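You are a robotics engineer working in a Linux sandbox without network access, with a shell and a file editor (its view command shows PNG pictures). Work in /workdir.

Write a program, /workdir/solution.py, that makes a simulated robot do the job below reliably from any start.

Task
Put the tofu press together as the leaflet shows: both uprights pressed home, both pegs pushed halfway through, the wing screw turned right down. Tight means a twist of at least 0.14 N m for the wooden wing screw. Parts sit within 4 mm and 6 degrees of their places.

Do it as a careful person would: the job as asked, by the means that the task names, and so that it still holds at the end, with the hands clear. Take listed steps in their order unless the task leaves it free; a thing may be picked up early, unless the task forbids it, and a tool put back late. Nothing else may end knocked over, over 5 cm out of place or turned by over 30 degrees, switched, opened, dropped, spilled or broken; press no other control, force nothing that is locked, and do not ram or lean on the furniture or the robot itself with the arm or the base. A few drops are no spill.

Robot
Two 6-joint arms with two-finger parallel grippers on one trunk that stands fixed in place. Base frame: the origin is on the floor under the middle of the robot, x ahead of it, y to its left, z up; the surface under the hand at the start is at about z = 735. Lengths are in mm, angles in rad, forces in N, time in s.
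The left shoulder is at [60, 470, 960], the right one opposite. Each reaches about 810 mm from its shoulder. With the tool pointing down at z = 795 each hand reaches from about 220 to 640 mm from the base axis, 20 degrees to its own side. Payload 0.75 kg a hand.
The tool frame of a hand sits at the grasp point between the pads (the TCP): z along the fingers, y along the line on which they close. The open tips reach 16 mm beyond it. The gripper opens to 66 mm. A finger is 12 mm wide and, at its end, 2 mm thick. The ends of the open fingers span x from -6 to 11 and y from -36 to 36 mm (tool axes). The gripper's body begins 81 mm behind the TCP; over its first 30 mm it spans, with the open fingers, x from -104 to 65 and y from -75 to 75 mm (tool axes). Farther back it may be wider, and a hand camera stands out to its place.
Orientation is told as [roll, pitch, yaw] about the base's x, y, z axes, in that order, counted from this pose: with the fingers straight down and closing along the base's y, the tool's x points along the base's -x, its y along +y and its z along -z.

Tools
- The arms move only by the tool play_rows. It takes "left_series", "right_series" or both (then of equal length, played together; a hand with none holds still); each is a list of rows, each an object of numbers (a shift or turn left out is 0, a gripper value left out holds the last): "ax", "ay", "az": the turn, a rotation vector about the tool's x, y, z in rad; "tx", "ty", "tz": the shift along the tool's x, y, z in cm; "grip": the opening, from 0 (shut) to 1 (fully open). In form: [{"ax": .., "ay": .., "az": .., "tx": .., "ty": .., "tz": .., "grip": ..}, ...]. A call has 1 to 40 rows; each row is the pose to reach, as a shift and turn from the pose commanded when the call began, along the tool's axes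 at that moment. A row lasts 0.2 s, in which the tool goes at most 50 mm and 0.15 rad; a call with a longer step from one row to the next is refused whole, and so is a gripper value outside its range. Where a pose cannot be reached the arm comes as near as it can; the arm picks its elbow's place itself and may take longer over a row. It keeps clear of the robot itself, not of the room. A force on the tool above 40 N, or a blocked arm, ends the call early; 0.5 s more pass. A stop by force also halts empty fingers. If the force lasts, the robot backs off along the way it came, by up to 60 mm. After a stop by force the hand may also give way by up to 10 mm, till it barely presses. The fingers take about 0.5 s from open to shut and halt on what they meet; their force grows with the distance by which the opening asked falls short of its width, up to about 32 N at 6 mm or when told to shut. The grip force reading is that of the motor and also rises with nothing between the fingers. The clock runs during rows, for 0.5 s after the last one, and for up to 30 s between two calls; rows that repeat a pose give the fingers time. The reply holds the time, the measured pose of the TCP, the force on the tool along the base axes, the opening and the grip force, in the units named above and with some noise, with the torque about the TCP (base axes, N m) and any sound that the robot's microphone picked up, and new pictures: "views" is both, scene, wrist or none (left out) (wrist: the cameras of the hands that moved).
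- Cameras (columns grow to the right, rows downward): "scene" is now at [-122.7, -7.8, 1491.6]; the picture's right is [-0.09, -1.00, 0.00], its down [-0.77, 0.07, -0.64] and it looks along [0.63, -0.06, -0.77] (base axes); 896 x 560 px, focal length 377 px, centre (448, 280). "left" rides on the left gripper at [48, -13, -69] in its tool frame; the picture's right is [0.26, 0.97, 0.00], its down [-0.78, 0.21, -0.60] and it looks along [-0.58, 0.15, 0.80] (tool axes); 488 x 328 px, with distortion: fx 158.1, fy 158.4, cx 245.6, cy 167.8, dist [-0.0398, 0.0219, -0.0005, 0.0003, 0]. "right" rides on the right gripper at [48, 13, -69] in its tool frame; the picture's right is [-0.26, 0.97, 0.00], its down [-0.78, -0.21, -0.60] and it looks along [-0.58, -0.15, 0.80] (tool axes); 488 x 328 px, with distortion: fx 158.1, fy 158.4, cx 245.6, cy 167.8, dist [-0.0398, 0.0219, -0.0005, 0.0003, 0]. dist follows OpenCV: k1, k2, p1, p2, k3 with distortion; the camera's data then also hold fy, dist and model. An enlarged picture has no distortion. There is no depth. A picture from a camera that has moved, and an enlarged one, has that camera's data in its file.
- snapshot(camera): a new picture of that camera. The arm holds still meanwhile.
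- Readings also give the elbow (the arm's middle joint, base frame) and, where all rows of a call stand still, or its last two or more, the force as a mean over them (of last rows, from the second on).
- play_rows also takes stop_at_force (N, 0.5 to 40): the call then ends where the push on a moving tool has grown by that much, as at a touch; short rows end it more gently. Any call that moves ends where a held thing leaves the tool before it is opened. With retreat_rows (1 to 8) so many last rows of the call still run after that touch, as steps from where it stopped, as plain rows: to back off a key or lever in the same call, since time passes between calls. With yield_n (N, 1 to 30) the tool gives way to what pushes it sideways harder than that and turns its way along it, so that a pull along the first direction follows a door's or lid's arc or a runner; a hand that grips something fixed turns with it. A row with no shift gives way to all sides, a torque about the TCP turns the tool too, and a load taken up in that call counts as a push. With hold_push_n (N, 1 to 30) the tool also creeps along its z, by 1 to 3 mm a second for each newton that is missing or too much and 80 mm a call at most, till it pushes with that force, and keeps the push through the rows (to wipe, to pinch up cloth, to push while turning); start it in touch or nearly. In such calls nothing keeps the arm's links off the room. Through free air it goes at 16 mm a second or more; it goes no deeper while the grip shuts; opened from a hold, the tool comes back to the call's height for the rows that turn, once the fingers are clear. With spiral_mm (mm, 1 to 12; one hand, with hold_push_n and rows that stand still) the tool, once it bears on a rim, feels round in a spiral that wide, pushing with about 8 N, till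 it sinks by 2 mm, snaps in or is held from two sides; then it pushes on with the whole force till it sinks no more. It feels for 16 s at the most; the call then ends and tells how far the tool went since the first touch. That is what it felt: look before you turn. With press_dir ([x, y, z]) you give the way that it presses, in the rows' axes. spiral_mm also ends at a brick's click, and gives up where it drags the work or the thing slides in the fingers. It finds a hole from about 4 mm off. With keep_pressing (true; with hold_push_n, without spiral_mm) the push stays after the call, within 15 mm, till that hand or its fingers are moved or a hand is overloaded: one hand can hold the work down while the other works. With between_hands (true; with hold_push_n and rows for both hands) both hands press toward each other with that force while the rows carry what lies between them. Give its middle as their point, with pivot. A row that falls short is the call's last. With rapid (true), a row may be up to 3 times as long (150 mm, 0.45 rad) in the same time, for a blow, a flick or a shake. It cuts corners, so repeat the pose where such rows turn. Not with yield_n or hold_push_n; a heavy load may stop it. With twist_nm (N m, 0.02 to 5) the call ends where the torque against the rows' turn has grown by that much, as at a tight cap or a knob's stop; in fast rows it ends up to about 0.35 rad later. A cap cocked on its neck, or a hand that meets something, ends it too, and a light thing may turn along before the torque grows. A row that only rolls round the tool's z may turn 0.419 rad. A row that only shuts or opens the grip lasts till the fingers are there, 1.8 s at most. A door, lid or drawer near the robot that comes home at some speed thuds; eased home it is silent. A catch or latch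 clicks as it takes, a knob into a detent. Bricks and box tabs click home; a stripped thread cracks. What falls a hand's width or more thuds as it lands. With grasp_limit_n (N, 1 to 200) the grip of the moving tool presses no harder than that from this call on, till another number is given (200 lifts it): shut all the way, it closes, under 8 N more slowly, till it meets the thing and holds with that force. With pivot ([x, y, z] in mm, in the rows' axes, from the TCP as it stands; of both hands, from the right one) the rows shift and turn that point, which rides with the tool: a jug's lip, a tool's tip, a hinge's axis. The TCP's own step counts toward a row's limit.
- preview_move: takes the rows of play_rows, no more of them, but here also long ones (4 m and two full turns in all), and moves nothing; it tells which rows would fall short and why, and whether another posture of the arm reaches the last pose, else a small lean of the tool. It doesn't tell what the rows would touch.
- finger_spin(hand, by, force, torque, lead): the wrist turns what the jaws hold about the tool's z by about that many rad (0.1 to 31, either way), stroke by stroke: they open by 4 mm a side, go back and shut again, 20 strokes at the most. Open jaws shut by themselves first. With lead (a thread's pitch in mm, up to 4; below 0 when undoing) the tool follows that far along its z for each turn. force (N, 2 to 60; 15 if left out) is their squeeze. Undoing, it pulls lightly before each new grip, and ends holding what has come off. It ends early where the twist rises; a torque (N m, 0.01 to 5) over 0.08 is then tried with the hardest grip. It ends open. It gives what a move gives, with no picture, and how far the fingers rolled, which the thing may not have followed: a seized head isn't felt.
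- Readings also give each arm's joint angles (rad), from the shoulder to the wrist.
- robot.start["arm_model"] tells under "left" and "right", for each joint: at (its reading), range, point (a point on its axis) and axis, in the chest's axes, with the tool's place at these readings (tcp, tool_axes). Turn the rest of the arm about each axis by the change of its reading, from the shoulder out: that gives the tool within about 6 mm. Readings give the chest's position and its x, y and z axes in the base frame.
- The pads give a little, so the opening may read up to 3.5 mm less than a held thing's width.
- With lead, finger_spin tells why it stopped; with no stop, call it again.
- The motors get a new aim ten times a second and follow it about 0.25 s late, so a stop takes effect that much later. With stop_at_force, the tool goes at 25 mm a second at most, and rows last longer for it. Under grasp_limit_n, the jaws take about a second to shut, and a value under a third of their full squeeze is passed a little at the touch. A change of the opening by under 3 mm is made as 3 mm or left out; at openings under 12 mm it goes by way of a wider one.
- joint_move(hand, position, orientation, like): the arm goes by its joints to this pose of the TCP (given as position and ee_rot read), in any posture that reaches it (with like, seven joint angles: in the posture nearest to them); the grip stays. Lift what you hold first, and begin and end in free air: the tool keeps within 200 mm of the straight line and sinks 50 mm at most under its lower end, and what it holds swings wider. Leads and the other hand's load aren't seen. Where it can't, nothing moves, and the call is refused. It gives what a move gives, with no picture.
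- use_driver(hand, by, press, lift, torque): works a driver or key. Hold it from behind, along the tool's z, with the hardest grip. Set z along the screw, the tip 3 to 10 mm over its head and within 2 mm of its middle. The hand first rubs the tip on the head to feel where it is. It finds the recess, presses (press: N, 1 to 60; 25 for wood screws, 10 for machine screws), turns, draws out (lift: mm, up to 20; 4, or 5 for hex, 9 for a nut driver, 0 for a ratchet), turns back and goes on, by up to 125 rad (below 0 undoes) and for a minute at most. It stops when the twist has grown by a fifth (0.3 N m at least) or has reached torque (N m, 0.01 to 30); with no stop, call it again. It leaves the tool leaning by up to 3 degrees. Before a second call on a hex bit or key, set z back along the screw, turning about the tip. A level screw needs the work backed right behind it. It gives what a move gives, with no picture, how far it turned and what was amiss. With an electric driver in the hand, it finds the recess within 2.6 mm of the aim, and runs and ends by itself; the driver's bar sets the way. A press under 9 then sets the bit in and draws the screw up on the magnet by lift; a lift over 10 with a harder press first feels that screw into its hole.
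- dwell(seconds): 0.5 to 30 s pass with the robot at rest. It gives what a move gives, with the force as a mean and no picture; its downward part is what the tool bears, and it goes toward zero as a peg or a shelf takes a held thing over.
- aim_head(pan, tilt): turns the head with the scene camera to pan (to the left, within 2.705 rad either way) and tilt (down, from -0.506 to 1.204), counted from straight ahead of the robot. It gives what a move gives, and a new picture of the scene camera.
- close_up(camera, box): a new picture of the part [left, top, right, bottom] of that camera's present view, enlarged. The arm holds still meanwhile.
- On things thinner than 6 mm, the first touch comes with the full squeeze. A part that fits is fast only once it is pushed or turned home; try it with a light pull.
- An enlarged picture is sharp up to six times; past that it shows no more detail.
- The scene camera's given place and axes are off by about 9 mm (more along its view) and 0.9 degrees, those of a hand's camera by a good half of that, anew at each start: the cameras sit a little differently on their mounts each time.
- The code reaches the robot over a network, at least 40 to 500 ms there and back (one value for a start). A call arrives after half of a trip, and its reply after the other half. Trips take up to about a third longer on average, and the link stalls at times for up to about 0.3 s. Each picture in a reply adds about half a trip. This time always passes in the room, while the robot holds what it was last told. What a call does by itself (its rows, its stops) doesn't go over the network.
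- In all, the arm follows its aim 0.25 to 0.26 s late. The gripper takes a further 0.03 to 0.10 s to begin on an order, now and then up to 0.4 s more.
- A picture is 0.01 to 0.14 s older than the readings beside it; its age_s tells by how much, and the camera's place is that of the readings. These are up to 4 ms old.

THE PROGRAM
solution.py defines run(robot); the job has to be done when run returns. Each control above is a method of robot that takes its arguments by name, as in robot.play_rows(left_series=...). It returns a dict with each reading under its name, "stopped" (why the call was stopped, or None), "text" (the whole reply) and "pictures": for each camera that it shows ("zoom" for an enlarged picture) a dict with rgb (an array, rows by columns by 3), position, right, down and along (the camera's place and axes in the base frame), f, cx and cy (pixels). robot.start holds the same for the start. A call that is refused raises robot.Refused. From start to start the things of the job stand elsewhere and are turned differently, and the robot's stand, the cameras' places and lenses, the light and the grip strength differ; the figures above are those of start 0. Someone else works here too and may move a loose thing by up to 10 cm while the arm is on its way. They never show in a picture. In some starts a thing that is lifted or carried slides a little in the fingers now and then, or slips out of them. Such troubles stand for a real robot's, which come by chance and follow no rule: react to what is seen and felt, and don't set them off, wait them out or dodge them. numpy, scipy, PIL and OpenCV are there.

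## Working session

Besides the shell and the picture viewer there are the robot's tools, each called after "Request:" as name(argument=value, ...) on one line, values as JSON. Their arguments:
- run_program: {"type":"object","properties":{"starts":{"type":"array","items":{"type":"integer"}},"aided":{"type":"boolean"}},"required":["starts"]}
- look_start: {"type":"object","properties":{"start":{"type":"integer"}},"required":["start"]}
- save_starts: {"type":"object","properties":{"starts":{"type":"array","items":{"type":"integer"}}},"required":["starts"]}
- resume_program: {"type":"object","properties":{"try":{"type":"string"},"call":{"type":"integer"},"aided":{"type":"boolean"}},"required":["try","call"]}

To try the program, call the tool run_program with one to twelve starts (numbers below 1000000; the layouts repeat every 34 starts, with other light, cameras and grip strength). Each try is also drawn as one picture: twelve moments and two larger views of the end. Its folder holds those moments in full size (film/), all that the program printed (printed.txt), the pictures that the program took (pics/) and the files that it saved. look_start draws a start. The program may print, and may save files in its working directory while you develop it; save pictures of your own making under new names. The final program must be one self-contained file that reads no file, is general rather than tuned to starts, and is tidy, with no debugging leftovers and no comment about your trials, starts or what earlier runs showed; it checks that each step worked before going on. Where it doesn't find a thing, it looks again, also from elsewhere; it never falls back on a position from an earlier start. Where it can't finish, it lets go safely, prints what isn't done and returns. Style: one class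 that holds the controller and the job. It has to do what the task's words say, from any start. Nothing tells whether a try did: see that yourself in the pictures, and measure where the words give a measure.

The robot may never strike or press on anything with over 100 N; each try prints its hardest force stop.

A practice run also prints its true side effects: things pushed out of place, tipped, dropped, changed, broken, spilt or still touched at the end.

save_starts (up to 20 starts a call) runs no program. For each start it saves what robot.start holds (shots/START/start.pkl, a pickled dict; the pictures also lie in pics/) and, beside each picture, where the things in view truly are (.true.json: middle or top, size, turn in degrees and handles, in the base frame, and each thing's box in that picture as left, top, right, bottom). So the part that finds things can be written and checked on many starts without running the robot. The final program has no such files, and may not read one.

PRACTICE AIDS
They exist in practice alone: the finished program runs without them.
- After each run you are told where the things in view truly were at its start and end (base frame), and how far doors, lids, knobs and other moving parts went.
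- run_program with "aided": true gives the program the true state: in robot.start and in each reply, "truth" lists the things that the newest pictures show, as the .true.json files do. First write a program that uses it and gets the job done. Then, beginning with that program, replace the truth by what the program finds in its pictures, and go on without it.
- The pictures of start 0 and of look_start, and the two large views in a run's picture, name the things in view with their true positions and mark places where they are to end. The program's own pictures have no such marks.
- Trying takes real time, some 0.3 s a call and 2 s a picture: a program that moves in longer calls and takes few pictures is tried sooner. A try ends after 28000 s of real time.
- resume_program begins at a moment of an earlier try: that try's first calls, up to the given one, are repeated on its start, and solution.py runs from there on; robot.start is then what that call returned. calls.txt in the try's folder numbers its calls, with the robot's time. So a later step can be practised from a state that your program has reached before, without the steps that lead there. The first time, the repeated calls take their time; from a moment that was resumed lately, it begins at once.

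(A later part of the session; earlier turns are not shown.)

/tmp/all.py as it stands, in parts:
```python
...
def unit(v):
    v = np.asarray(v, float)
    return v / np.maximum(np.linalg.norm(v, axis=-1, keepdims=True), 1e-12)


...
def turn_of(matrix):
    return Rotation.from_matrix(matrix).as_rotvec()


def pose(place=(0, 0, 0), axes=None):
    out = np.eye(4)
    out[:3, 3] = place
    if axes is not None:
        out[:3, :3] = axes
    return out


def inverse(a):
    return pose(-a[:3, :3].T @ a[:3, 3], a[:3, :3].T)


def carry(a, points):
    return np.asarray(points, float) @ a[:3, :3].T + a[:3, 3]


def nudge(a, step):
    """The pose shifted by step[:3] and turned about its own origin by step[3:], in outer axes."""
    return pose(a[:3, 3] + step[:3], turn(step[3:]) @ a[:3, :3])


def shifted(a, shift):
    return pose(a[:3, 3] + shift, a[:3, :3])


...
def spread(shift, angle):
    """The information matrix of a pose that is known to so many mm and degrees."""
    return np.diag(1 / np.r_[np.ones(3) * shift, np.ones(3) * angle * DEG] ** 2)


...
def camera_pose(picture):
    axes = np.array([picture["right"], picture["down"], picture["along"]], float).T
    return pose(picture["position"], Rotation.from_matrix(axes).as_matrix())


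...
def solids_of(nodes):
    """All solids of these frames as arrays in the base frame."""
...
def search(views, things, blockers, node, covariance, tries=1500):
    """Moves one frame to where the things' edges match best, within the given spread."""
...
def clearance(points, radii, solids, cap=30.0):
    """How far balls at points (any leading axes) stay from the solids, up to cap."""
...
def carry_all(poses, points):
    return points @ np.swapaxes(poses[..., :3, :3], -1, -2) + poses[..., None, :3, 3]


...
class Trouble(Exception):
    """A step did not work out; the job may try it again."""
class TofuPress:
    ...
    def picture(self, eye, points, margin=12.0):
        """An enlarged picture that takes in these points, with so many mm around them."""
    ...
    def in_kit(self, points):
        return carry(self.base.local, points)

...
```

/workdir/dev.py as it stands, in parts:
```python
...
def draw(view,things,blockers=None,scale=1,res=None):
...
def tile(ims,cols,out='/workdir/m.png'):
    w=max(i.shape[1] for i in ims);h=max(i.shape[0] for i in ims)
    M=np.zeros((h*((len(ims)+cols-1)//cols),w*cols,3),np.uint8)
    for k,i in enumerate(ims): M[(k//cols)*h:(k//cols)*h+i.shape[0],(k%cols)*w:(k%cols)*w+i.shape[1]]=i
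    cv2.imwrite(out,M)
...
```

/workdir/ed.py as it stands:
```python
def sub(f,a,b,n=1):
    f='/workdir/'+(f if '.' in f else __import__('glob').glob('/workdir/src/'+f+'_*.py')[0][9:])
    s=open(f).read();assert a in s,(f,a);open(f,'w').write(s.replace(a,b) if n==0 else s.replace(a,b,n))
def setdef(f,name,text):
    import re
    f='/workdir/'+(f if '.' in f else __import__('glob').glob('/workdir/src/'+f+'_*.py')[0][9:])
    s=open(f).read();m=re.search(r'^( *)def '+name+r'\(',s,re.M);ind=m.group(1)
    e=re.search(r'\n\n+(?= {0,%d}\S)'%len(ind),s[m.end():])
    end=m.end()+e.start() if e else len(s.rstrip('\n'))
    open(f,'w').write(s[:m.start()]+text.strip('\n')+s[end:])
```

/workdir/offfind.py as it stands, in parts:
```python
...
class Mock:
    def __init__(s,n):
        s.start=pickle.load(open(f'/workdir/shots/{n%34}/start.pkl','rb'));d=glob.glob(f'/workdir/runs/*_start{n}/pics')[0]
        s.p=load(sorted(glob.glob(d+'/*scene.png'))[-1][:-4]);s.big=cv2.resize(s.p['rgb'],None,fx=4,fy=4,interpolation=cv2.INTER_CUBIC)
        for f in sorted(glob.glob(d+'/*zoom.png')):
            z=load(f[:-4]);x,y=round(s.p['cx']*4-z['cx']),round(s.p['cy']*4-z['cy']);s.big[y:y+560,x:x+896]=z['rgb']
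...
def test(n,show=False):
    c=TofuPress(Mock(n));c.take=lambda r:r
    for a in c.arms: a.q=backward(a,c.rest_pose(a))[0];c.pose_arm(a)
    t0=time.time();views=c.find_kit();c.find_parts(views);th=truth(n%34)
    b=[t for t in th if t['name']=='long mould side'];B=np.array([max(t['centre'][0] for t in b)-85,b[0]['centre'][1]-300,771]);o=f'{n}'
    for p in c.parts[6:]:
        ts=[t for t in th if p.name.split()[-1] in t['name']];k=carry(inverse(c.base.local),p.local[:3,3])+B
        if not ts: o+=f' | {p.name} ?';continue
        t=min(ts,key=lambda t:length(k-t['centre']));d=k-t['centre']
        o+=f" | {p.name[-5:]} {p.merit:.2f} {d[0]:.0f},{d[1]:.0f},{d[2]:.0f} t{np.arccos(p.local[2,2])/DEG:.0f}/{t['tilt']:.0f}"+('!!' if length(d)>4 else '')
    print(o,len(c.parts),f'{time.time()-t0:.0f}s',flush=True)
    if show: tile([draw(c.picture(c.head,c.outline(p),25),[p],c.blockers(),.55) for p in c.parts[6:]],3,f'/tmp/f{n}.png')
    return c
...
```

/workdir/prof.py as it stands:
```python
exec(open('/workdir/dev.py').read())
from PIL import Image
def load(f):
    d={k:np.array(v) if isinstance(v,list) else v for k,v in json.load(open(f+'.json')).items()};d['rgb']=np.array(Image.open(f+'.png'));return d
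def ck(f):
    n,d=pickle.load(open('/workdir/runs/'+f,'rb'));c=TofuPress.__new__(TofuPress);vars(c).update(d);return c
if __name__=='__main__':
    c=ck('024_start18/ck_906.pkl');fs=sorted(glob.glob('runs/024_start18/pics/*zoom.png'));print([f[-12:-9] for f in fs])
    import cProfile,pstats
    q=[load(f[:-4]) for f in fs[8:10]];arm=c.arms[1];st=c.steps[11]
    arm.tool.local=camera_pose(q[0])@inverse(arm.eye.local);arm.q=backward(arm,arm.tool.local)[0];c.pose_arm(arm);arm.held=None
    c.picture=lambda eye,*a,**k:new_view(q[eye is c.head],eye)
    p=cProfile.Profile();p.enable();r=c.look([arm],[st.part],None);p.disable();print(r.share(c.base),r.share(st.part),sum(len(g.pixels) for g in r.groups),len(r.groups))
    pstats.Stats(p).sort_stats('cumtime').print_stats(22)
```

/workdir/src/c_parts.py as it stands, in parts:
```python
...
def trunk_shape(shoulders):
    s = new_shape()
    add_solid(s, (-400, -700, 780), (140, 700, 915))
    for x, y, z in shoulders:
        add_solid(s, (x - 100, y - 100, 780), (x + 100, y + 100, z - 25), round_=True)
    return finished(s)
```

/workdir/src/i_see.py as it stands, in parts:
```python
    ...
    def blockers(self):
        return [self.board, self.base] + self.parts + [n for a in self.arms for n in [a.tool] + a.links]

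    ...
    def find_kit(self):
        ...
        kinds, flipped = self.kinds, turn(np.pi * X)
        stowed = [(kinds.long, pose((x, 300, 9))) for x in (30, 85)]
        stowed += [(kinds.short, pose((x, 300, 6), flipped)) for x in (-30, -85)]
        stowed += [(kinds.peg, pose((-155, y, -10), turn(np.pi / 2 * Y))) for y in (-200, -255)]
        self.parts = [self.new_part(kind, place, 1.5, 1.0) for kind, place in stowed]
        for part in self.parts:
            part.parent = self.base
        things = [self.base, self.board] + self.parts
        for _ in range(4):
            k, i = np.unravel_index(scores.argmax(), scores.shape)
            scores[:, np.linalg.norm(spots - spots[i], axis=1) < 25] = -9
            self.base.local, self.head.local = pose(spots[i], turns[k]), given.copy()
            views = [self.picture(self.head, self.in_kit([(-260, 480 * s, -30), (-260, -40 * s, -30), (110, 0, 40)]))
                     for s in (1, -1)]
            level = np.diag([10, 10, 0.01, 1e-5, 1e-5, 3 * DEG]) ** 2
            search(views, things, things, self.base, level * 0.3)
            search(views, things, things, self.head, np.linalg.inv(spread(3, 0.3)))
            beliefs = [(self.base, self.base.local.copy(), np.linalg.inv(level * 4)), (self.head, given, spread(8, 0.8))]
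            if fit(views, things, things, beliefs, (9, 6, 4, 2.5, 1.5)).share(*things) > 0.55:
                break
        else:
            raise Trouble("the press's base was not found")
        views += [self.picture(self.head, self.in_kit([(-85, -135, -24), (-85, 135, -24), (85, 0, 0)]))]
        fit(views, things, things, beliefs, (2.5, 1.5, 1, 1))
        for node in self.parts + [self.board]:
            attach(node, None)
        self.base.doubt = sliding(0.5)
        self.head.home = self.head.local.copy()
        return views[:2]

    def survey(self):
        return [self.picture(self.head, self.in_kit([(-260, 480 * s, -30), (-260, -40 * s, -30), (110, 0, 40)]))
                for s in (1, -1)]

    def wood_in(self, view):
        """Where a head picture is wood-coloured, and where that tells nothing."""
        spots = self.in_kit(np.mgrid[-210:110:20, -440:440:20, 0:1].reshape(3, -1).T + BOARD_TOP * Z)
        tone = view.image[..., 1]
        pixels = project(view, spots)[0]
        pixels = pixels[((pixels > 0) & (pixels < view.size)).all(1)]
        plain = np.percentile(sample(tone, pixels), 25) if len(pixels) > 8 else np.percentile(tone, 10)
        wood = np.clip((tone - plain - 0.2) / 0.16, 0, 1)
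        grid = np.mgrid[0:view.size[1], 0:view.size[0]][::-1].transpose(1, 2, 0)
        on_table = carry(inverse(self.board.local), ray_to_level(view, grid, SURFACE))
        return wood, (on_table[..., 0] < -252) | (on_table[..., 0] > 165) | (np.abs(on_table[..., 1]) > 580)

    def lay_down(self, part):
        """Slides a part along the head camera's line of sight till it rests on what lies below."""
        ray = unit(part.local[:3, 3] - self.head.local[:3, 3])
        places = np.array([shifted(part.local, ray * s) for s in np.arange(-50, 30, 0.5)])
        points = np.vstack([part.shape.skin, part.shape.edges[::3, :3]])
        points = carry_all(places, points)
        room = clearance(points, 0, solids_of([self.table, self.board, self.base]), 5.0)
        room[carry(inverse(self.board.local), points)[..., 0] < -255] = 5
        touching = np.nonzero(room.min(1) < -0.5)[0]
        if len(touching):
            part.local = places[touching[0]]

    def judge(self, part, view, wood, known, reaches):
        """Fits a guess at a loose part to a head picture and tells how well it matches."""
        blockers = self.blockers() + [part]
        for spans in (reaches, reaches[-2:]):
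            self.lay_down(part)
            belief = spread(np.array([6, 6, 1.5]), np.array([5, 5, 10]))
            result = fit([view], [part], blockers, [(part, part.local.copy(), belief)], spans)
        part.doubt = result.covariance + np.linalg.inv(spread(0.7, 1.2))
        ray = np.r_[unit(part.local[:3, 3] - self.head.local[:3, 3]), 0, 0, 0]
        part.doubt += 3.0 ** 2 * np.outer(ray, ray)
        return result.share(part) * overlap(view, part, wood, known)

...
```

View /workdir/m.png

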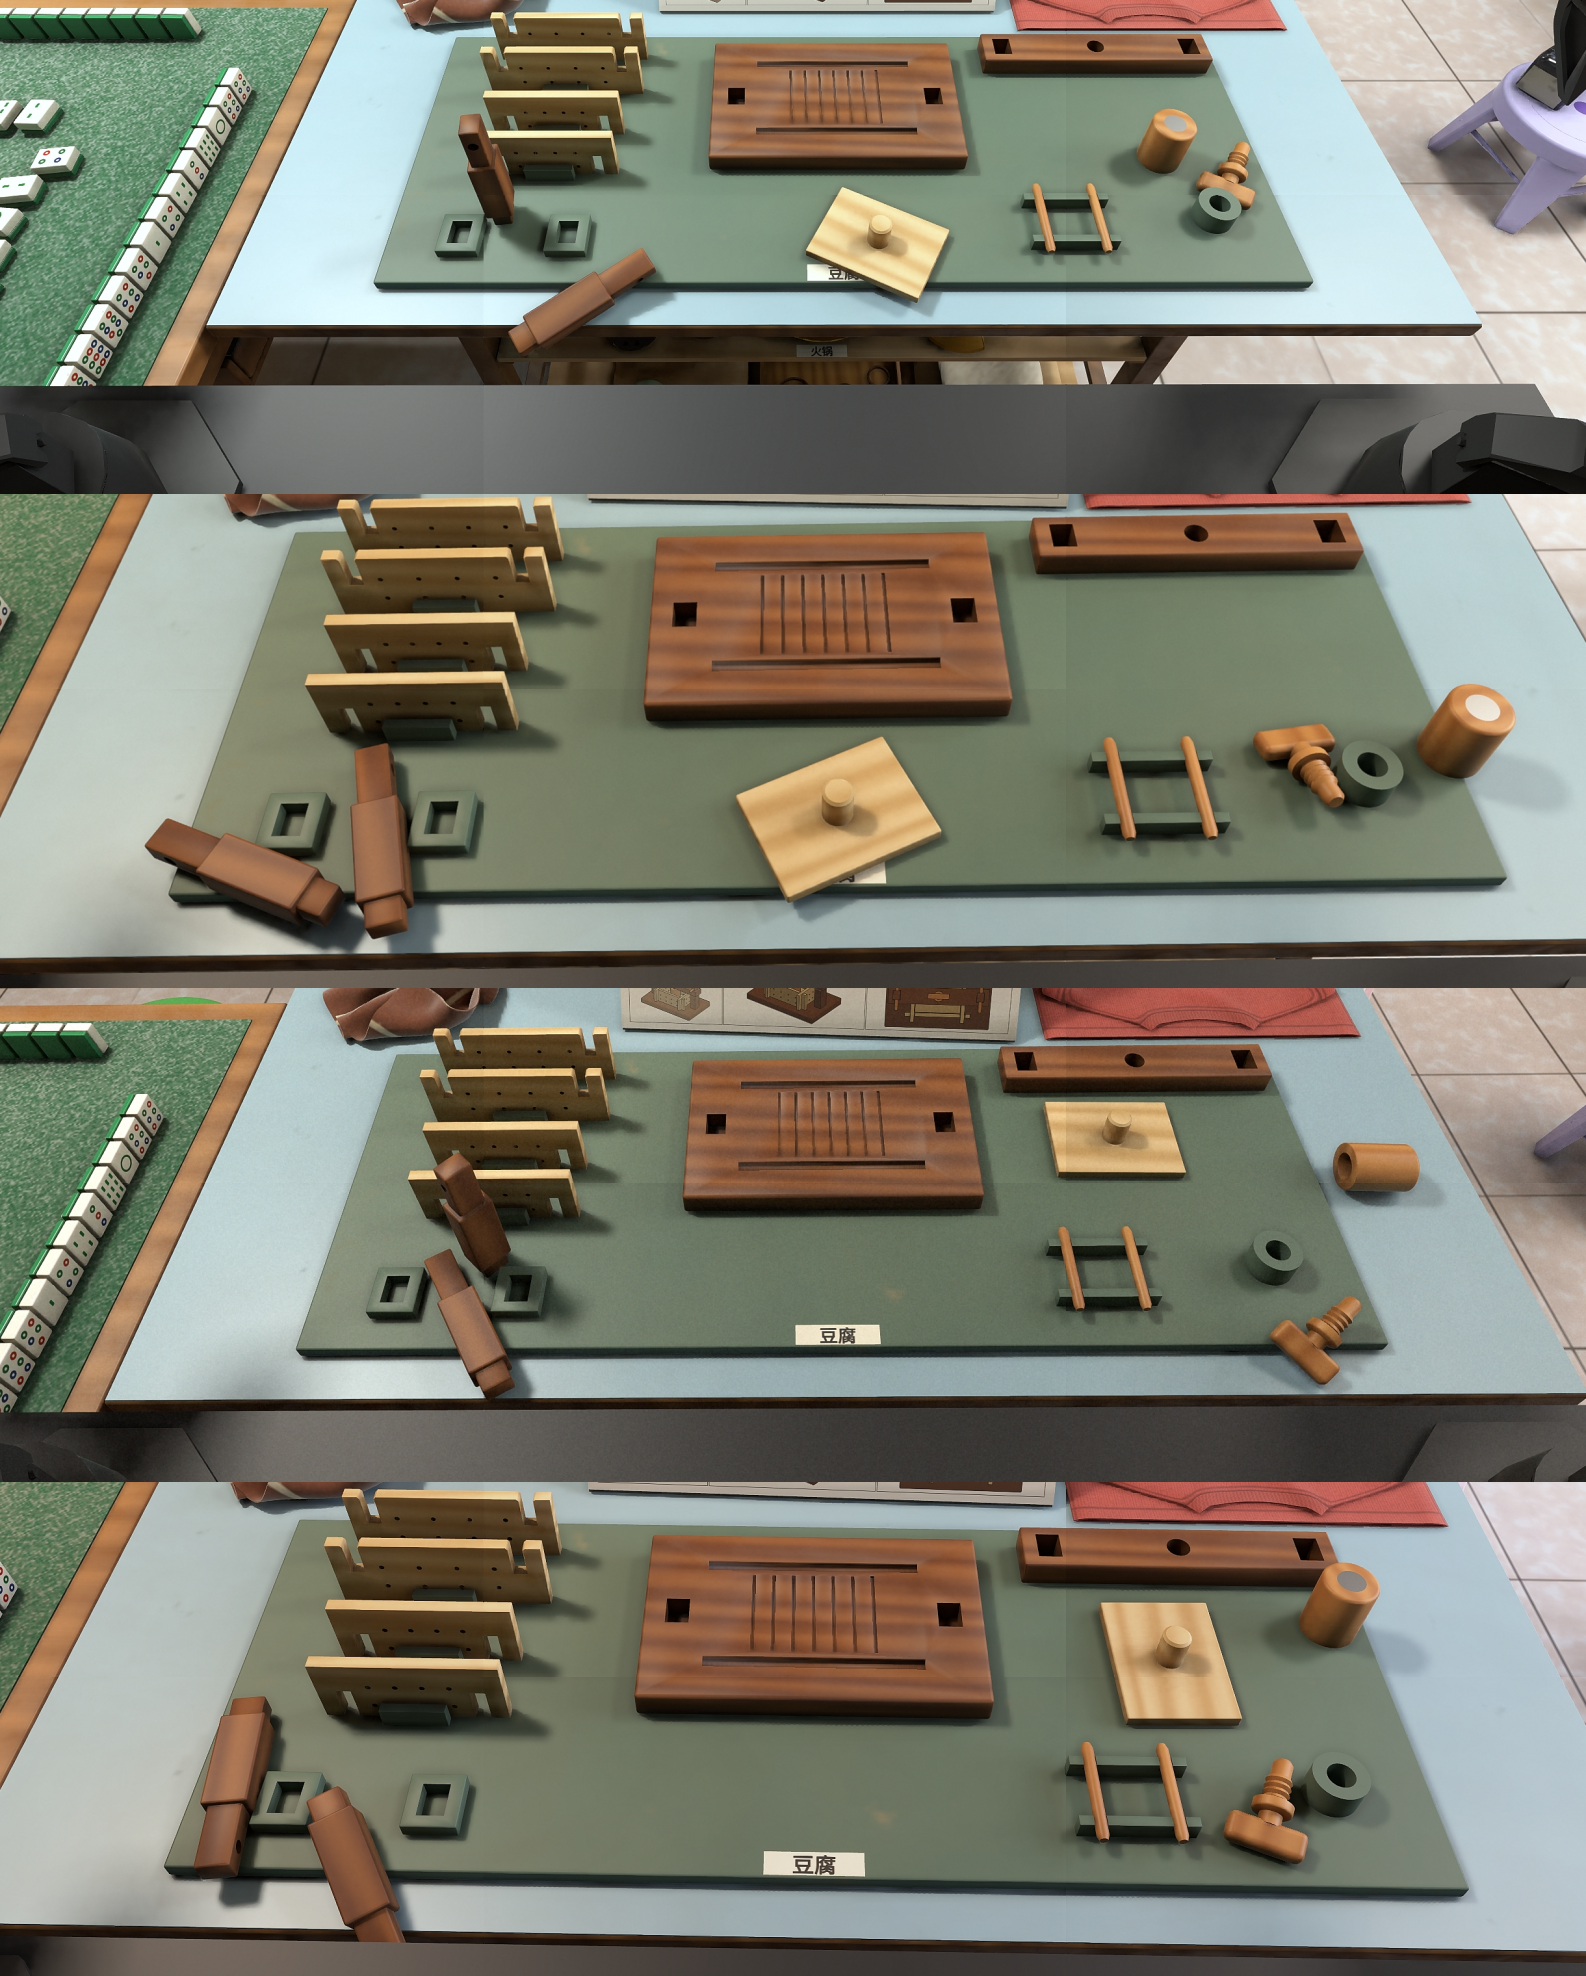

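```bash
cd /workdir; cat > /tmp/e.py <<'E'
from ed import *
setdef('i','lay_down','''
    def lay_down(self, part):
        """Slides a part along the head camera's line of sight till it rests on the board or the table.
        It is left higher only where it would lie well inside some other thing."""
        up = part.local[:3, 2] * np.sign(part.local[2, 2])
        if up[2] > np.cos(8 * DEG):
            part.local = nudge(part.local, np.r_[0, 0, 0, np.cross(up, Z)])
        ray = unit(part.local[:3, 3] - self.head.local[:3, 3])
        places = np.array([shifted(part.local, ray * s) for s in np.arange(-90, 70, 0.6)])
        points = carry_all(places, np.vstack([part.shape.skin, part.shape.edges[::5, :3]]))
        local = carry(inverse(self.board.local), points)
        on_board = (local[..., 0] > -220) & (local[..., 0] < 120) & (np.abs(local[..., 1]) < 450)
        floor = np.where(on_board, BOARD_TOP, np.where(local[..., 0] > -255, TABLE_TOP, -1e3))
        above = np.logical_and.accumulate((local[..., 2] - floor).min(1) > -0.7)
        others = solids_of([n for n in [self.board, self.base] + self.parts if n is not part])
        free = np.nonzero(clearance(points[above], 0, others, 1.0).min(1) > -3.5)[0]
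        if len(free):
            part.local = places[free[-1]]
''')
sub('i','''            belief = spread(np.array([6, 6, 1.5]), np.array([5, 5, 10]))''','''            tilt = 0.7 if abs(part.local[2, 2]) > 0.999 else 5
            belief = spread(np.array([6, 6, 1.5]), np.array([tilt, tilt, 10]))''')
sub('i','return [self.board, self.base] + self.parts + [n for','return [self.trunk, self.board, self.base] + self.parts + [n for')
sub('c','(140, 700, 915)','(148, 700, 915)')
setdef('i','survey','''
    def survey(self):
        return [self.picture(self.head, self.in_kit([(-260, 560 * s, -30), (-260, -60 * s, -30), (110, 0, 40)]))
                for s in (1, -1)]
''')
sub('i','''            views = [self.picture(self.head, self.in_kit([(-260, 480 * s, -30), (-260, -40 * s, -30), (110, 0, 40)]))
                     for s in (1, -1)]
''','''            views = self.survey()
''')
sub('i','(np.abs(on_table[..., 1]) > 580)','(np.abs(on_table[..., 1] + 30) > 610)')
E
PYTHONPATH=. python3 /tmp/e.py; export OPENBLAS_NUM_THREADS=1; (python3 offfind.py 34 35 36 37 38 39 > /tmp/a.txt 2>&1 &  python3 -m cProfile -s tottime offfind.py 40 42 43 44 > /tmp/b.txt 2>&1; wait); cat /tmp/a.txt; head -24 /tmp/b.txt | cut -c1-200
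```

```text
34 | beam 0.74 0,-0,0 t0/0 | plate 0.93 -0,0,-0 t0/0 | right 0.91 0,0,-1 t80/80 | right 0.87 0,0,-0 t0/0 | block 0.87 0,-0,-0 t0/0 | screw 0.64 1,-0,-0 t100/103 12 31s
35 | beam 0.74 -0,-0,0 t0/0 | plate 0.92 -0,-0,0 t0/0 | right 0.89 0,0,-0 t90/90 | right 0.82 -0,0,0 t90/90 | block 0.85 -0,-1,-1 t0/0 | screw 0.78 -1,1,1 t104/103 12 43s
Traceback (most recent call last):
  File "/workdir/offfind.py", line 28, in <module>
    for n in map(int,sys.argv[1:]): test(n,True)
                                    ~~~~^^^^^^^^
  File "/workdir/offfind.py", line 17, in test
    t0=time.time();views=c.find_kit();c.find_parts(views);th=truth(n%34)
                         ~~~~~~~~~~^^
  File "/tmp/all.py", line 1181, in find_kit
    raise Trouble("the press's base was not found")
Trouble: the press's base was not found
40 | beam 0.69 -0,-0,0 t0/0 | plate 0.94 -0,0,1 t0/0 | right 0.88 -0,0,-0 t90/90 | right 0.39 -10,-10,51 t0/105!! | block 0.86 0,-0,-1 t0/0 | screw 0.73 -0,-0,-0 t101/103 12 40s
42 | beam 0.76 -0,-0,0 t0/0 | plate 0.91 -0,-0,0 t0/0 | right 0.89 0,0,0 t90/90 | right 0.94 -0,0,-0 t100/100 | block 0.86 0,-0,-1 t0/0 | screw 0.45 -3,-2,-1 t83/88 12 45s
43 | beam 0.71 0,-0,-0 t0/0 | plate 0.92 0,-0,0 t0/0 | right 0.91 0,0,-0 t90/90 | right 0.70 -1,-2,8 t81/90!! | block 0.88 1,-0,-1 t0/0 | screw 0.62 -2,-0,1 t104/103 12 31s
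44 | beam 0.77 1,-0,-1 t0/0 | plate 0.76 -1,0,1 t0/0 | right 0.89 0,0,-0 t90/90 | right 0.88 1,0,-0 t90/90 | block 0.89 0,-0,-1 t0/0 | screw 0.71 0,-0,0 t102/103 12 30s
         14135045 function calls (14092672 primitive calls) in 152.169 seconds

   Ordered by: internal time

   ncalls  tottime  percall  cumtime  percall filename:lineno(function)
       52   29.701    0.571  114.270    2.198 all.py:845(sweep)
    67316   16.916    0.000   32.833    0.000 all.py:407(project)
   108486   16.203    0.000   16.249    0.000 all.py:41(carry)
    33148   13.629    0.000   13.629    0.000 {remap}
     8380   11.868    0.001   20.387    0.002 all.py:604(edge_score)
   171868    6.911    0.000    6.911    0.000 {method 'reshape' of 'numpy.ndarray' objects}
   398558    6.776    0.000    6.776    0.000 {method 'reduce' of 'numpy.ufunc' objects}
    11460    2.490    0.000    4.215    0.000 all.py:431(hidden)
    36906    2.094    0.000    2.094    0.000 {method 'round' of 'numpy.ndarray' objects}
   385258    2.076    0.000    2.076    0.000 {built-in method numpy.asarray}
    11460    1.998    0.000    5.877    0.001 all.py:457(outline_of)
    77549    1.910    0.000    2.513    0.000 _index_tricks_impl.py:344(__getitem__)
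     8380    1.798    0.000    3.873    0.000 all.py:586(slope_maps)
    11460    1.555    0.000   14.263    0.001 all.py:478(visible_edges)
     8096    1.498    0.000    1.677    0.000 all.py:413(ray_to_level)
```

```bash
cd /workdir; cat > /tmp/s.py <<'E'
exec(open('/workdir/offfind.py').read().split('if __name__==\'__main__\':\n    for n in')[0])
_fit=fit;ims=[]
def fit(views,things,*a,**k):
    r=_fit(views,things,*a,**k)
    if len(things)>3:
        print([round(r.share(t),2) for t in things],r.share(*things),things[0].local[:3,3],turn_of(things[0].local[:3,:3])/DEG,gap(a[1][1][1],a[1][1][0].local)*[1,1,1,57,57,57]);ims.extend(draw(v,things,None,.85) for v in views[:2])
    return r
try: test(36)
except Trouble: pass
tile(ims[:4],2)
E
python3 /tmp/s.py
```

```text
[np.float64(0.54), np.float64(0.23), np.float64(0.75), np.float64(0.7), np.float64(0.52), np.float64(0.54), np.float64(0.35), np.float64(0.44)] 0.5323063852391082 [481.66 -37.97 771.  ] [ 0.  -0.   1.6] [ 5.64  0.88  4.27 -0.4   1.88  0.14]
[np.float64(0.54), np.float64(0.23), np.float64(0.75), np.float64(0.69), np.float64(0.52), np.float64(0.53), np.float64(0.33), np.float64(0.43)] 0.5282968715295518 [481.5  -41.08 771.  ] [-0.   -0.    1.44] [ 5.62 -0.63  4.16 -0.39  1.88 -0.01]
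[np.float64(0.19), np.float64(0.12), np.float64(0.1), np.float64(0.03), np.float64(0.22), np.float64(0.2), np.float64(0.01), np.float64(0.12)] 0.16492944939786025 [544.85 -48.49 771.  ] [  0.     0.   -13.56] [-0.64  0.55  2.92 -0.21  0.03  0.06]
[np.float64(0.32), np.float64(0.17), np.float64(0.12), np.float64(0.43), np.float64(0.14), np.float64(0.24), np.float64(0.0), np.float64(0.33)] 0.24559600559179948 [520.74   4.19 771.  ] [ 0.   -0.    0.87] [-0.59 -0.59 -1.2   0.41 -0.18 -0.07]
```

View /workdir/m.png

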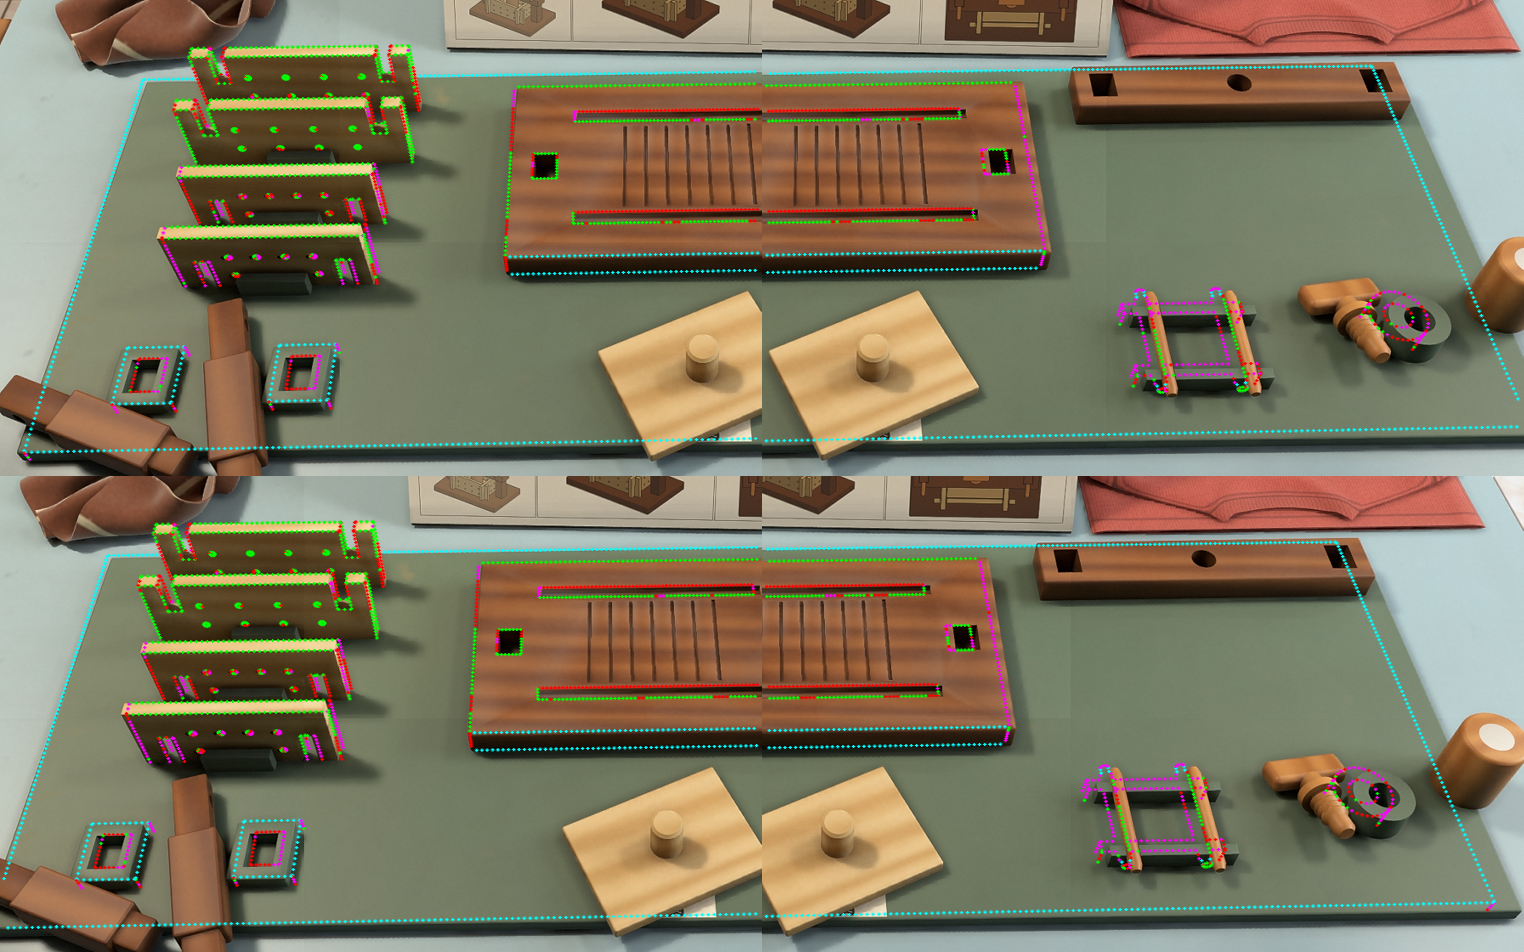

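```bash
cd /workdir; cat > /tmp/e.py <<'E'
from ed import *
s=open('src/i_see.py').read()
a=s.index('        for _ in range(4):\n            k, i = np.unravel_index(scores.argmax()');b=s.index('        views += [self.picture(self.head, self.in_kit([(-85, -135, -24)')
s=s[:a]+'''        level = np.diag([10, 10, 0.01, 1e-5, 1e-5, 3 * DEG]) ** 2
        depth = 14 ** 2 * np.outer(*[np.r_[given[:3, 2], 0, 0, 0]] * 2)
        head_belief = (self.head, given, np.linalg.inv(np.linalg.inv(spread(7, 0.8)) + depth))
        for _ in range(4):
            k, i = np.unravel_index(scores.argmax(), scores.shape)
            scores[:, np.linalg.norm(spots - spots[i], axis=1) < 25] = -9
            self.base.local, self.head.local = pose(spots[i], turns[k]), given.copy()
            views = self.survey()
            for _ in range(3):
                search(views, things, things, self.base, level * 0.3)
                search(views, things, things, self.head, np.linalg.inv(spread(3, 0.3)) + depth, 3000)
                beliefs = [(self.base, self.base.local.copy(), np.linalg.inv(level * 4)), head_belief]
                result = fit(views, things, things, beliefs, (9, 6, 4, 2.5, 1.5))
                if min(result.share(self.base), result.share(*things)) > 0.68:
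                    break
            if result.share(*things) > 0.58:
                break
        else:
            raise Trouble("the press's base was not found")
'''+s[b:]
open('src/i_see.py','w').write(s)
sub('offfind.py',"s.big=cv2","s.start['pictures']['scene']=s.p;s.big=cv2")
sub('offfind.py',"o=f'{n}'","o=f'{n} '+str(np.round(c.head.local[:3,:3].T@(c.head.local-camera_pose(c.robot.p))[:3,3]))+f'{fit(views,[c.base]+c.parts[:6],c.blockers(),[],(1.5,)).share(c.base,*c.parts[:6]):.2f}'")
E
PYTHONPATH=. python3 /tmp/e.py; export OPENBLAS_NUM_THREADS=1; (python3 offfind.py 36 37 38 39 > /tmp/a.txt 2>&1 &  python3  offfind.py 40 42 43 41 > /tmp/b.txt 2>&1; wait); cat /tmp/a.txt /tmp/b.txt; python3 -c "
import cv2,numpy as np
cv2.imwrite('m.png',np.vstack([cv2.imread(f'/tmp/f{n}.png') for n in (40,42,43)]))"
```

```text
36 [ 1. -1. 23.]0.82 | beam 0.74 0,-0,-0 t0/0 | plate 0.93 -0,-0,1 t0/0 | right 0.91 0,0,-0 t90/90 | right 0.61 -6,-8,8 t98/90!! | block 0.86 0,-0,-0 t0/0 | screw 0.74 -1,1,1 t104/103 12 38s
37 [ 0.  0. -7.]0.79 | beam 0.73 0,-0,-0 t0/0 | plate 0.90 0,-0,-0 t0/0 | right 0.91 -0,1,-0 t90/90 | right 0.91 -0,0,-1 t78/78 | block 0.92 1,-0,-1 t90/90 | screw 0.73 -2,1,1 t104/103 12 37s
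38 [  1.  -2. -14.]0.84 | beam 0.70 0,-0,-0 t0/0 | plate 0.92 -0,-0,0 t0/0 | right 0.47 -42,-25,46 t0/90!! | right 0.82 0,0,-0 t0/0 | block 0.93 1,-0,-1 t90/90 | screw 0.73 -0,-1,0 t107/112 12 42s
39 [-1. -1. 11.]0.83 | beam 0.47 1,-0,-0 t0/0 | plate 0.95 -0,-0,1 t0/0 | right 0.92 -0,0,-0 t90/90 | right 0.94 0,1,-0 t90/90 | block 0.89 0,-0,-1 t0/0 | screw 0.77 -1,0,0 t104/103 12 48s
40 [-0.  0.  2.]0.84 | beam 0.67 -0,-0,0 t0/0 | plate 0.93 -0,-0,0 t0/0 | right 0.88 -0,0,-0 t90/90 | right 0.42 -21,-16,50 t179/105!! | block 0.86 0,-0,-1 t0/0 | screw 0.74 -0,-0,-0 t102/103 12 36s
42 [-1. -1.  9.]0.83 | beam 0.75 -0,-0,0 t0/0 | plate 0.92 -0,0,0 t0/0 | right 0.88 0,0,0 t90/90 | right 0.95 -0,0,-0 t100/100 | block 0.86 0,-0,-1 t0/0 | screw 0.44 -4,2,0 t86/88!! 12 35s
43 [  1.  -1. -18.]0.80 | beam 0.72 0,-0,-0 t0/0 | plate 0.93 0,-0,-0 t0/0 | right 0.91 0,0,-0 t90/90 | right 0.71 -1,-2,8 t81/90!! | block 0.88 1,-0,-1 t0/0 | screw 0.63 -2,-0,1 t104/103 12 50s
41 [-1.  3.  3.]0.82 | beam 0.71 -0,-0,0 t0/0 | plate 0.92 -0,-0,0 t0/0 | right 0.91 0,1,-0 t80/80 | right 0.92 -0,0,-0 t90/90 | block 0.94 0,-1,-1 t90/90 | screw 0.76 -2,0,1 t104/103 12 40s
```

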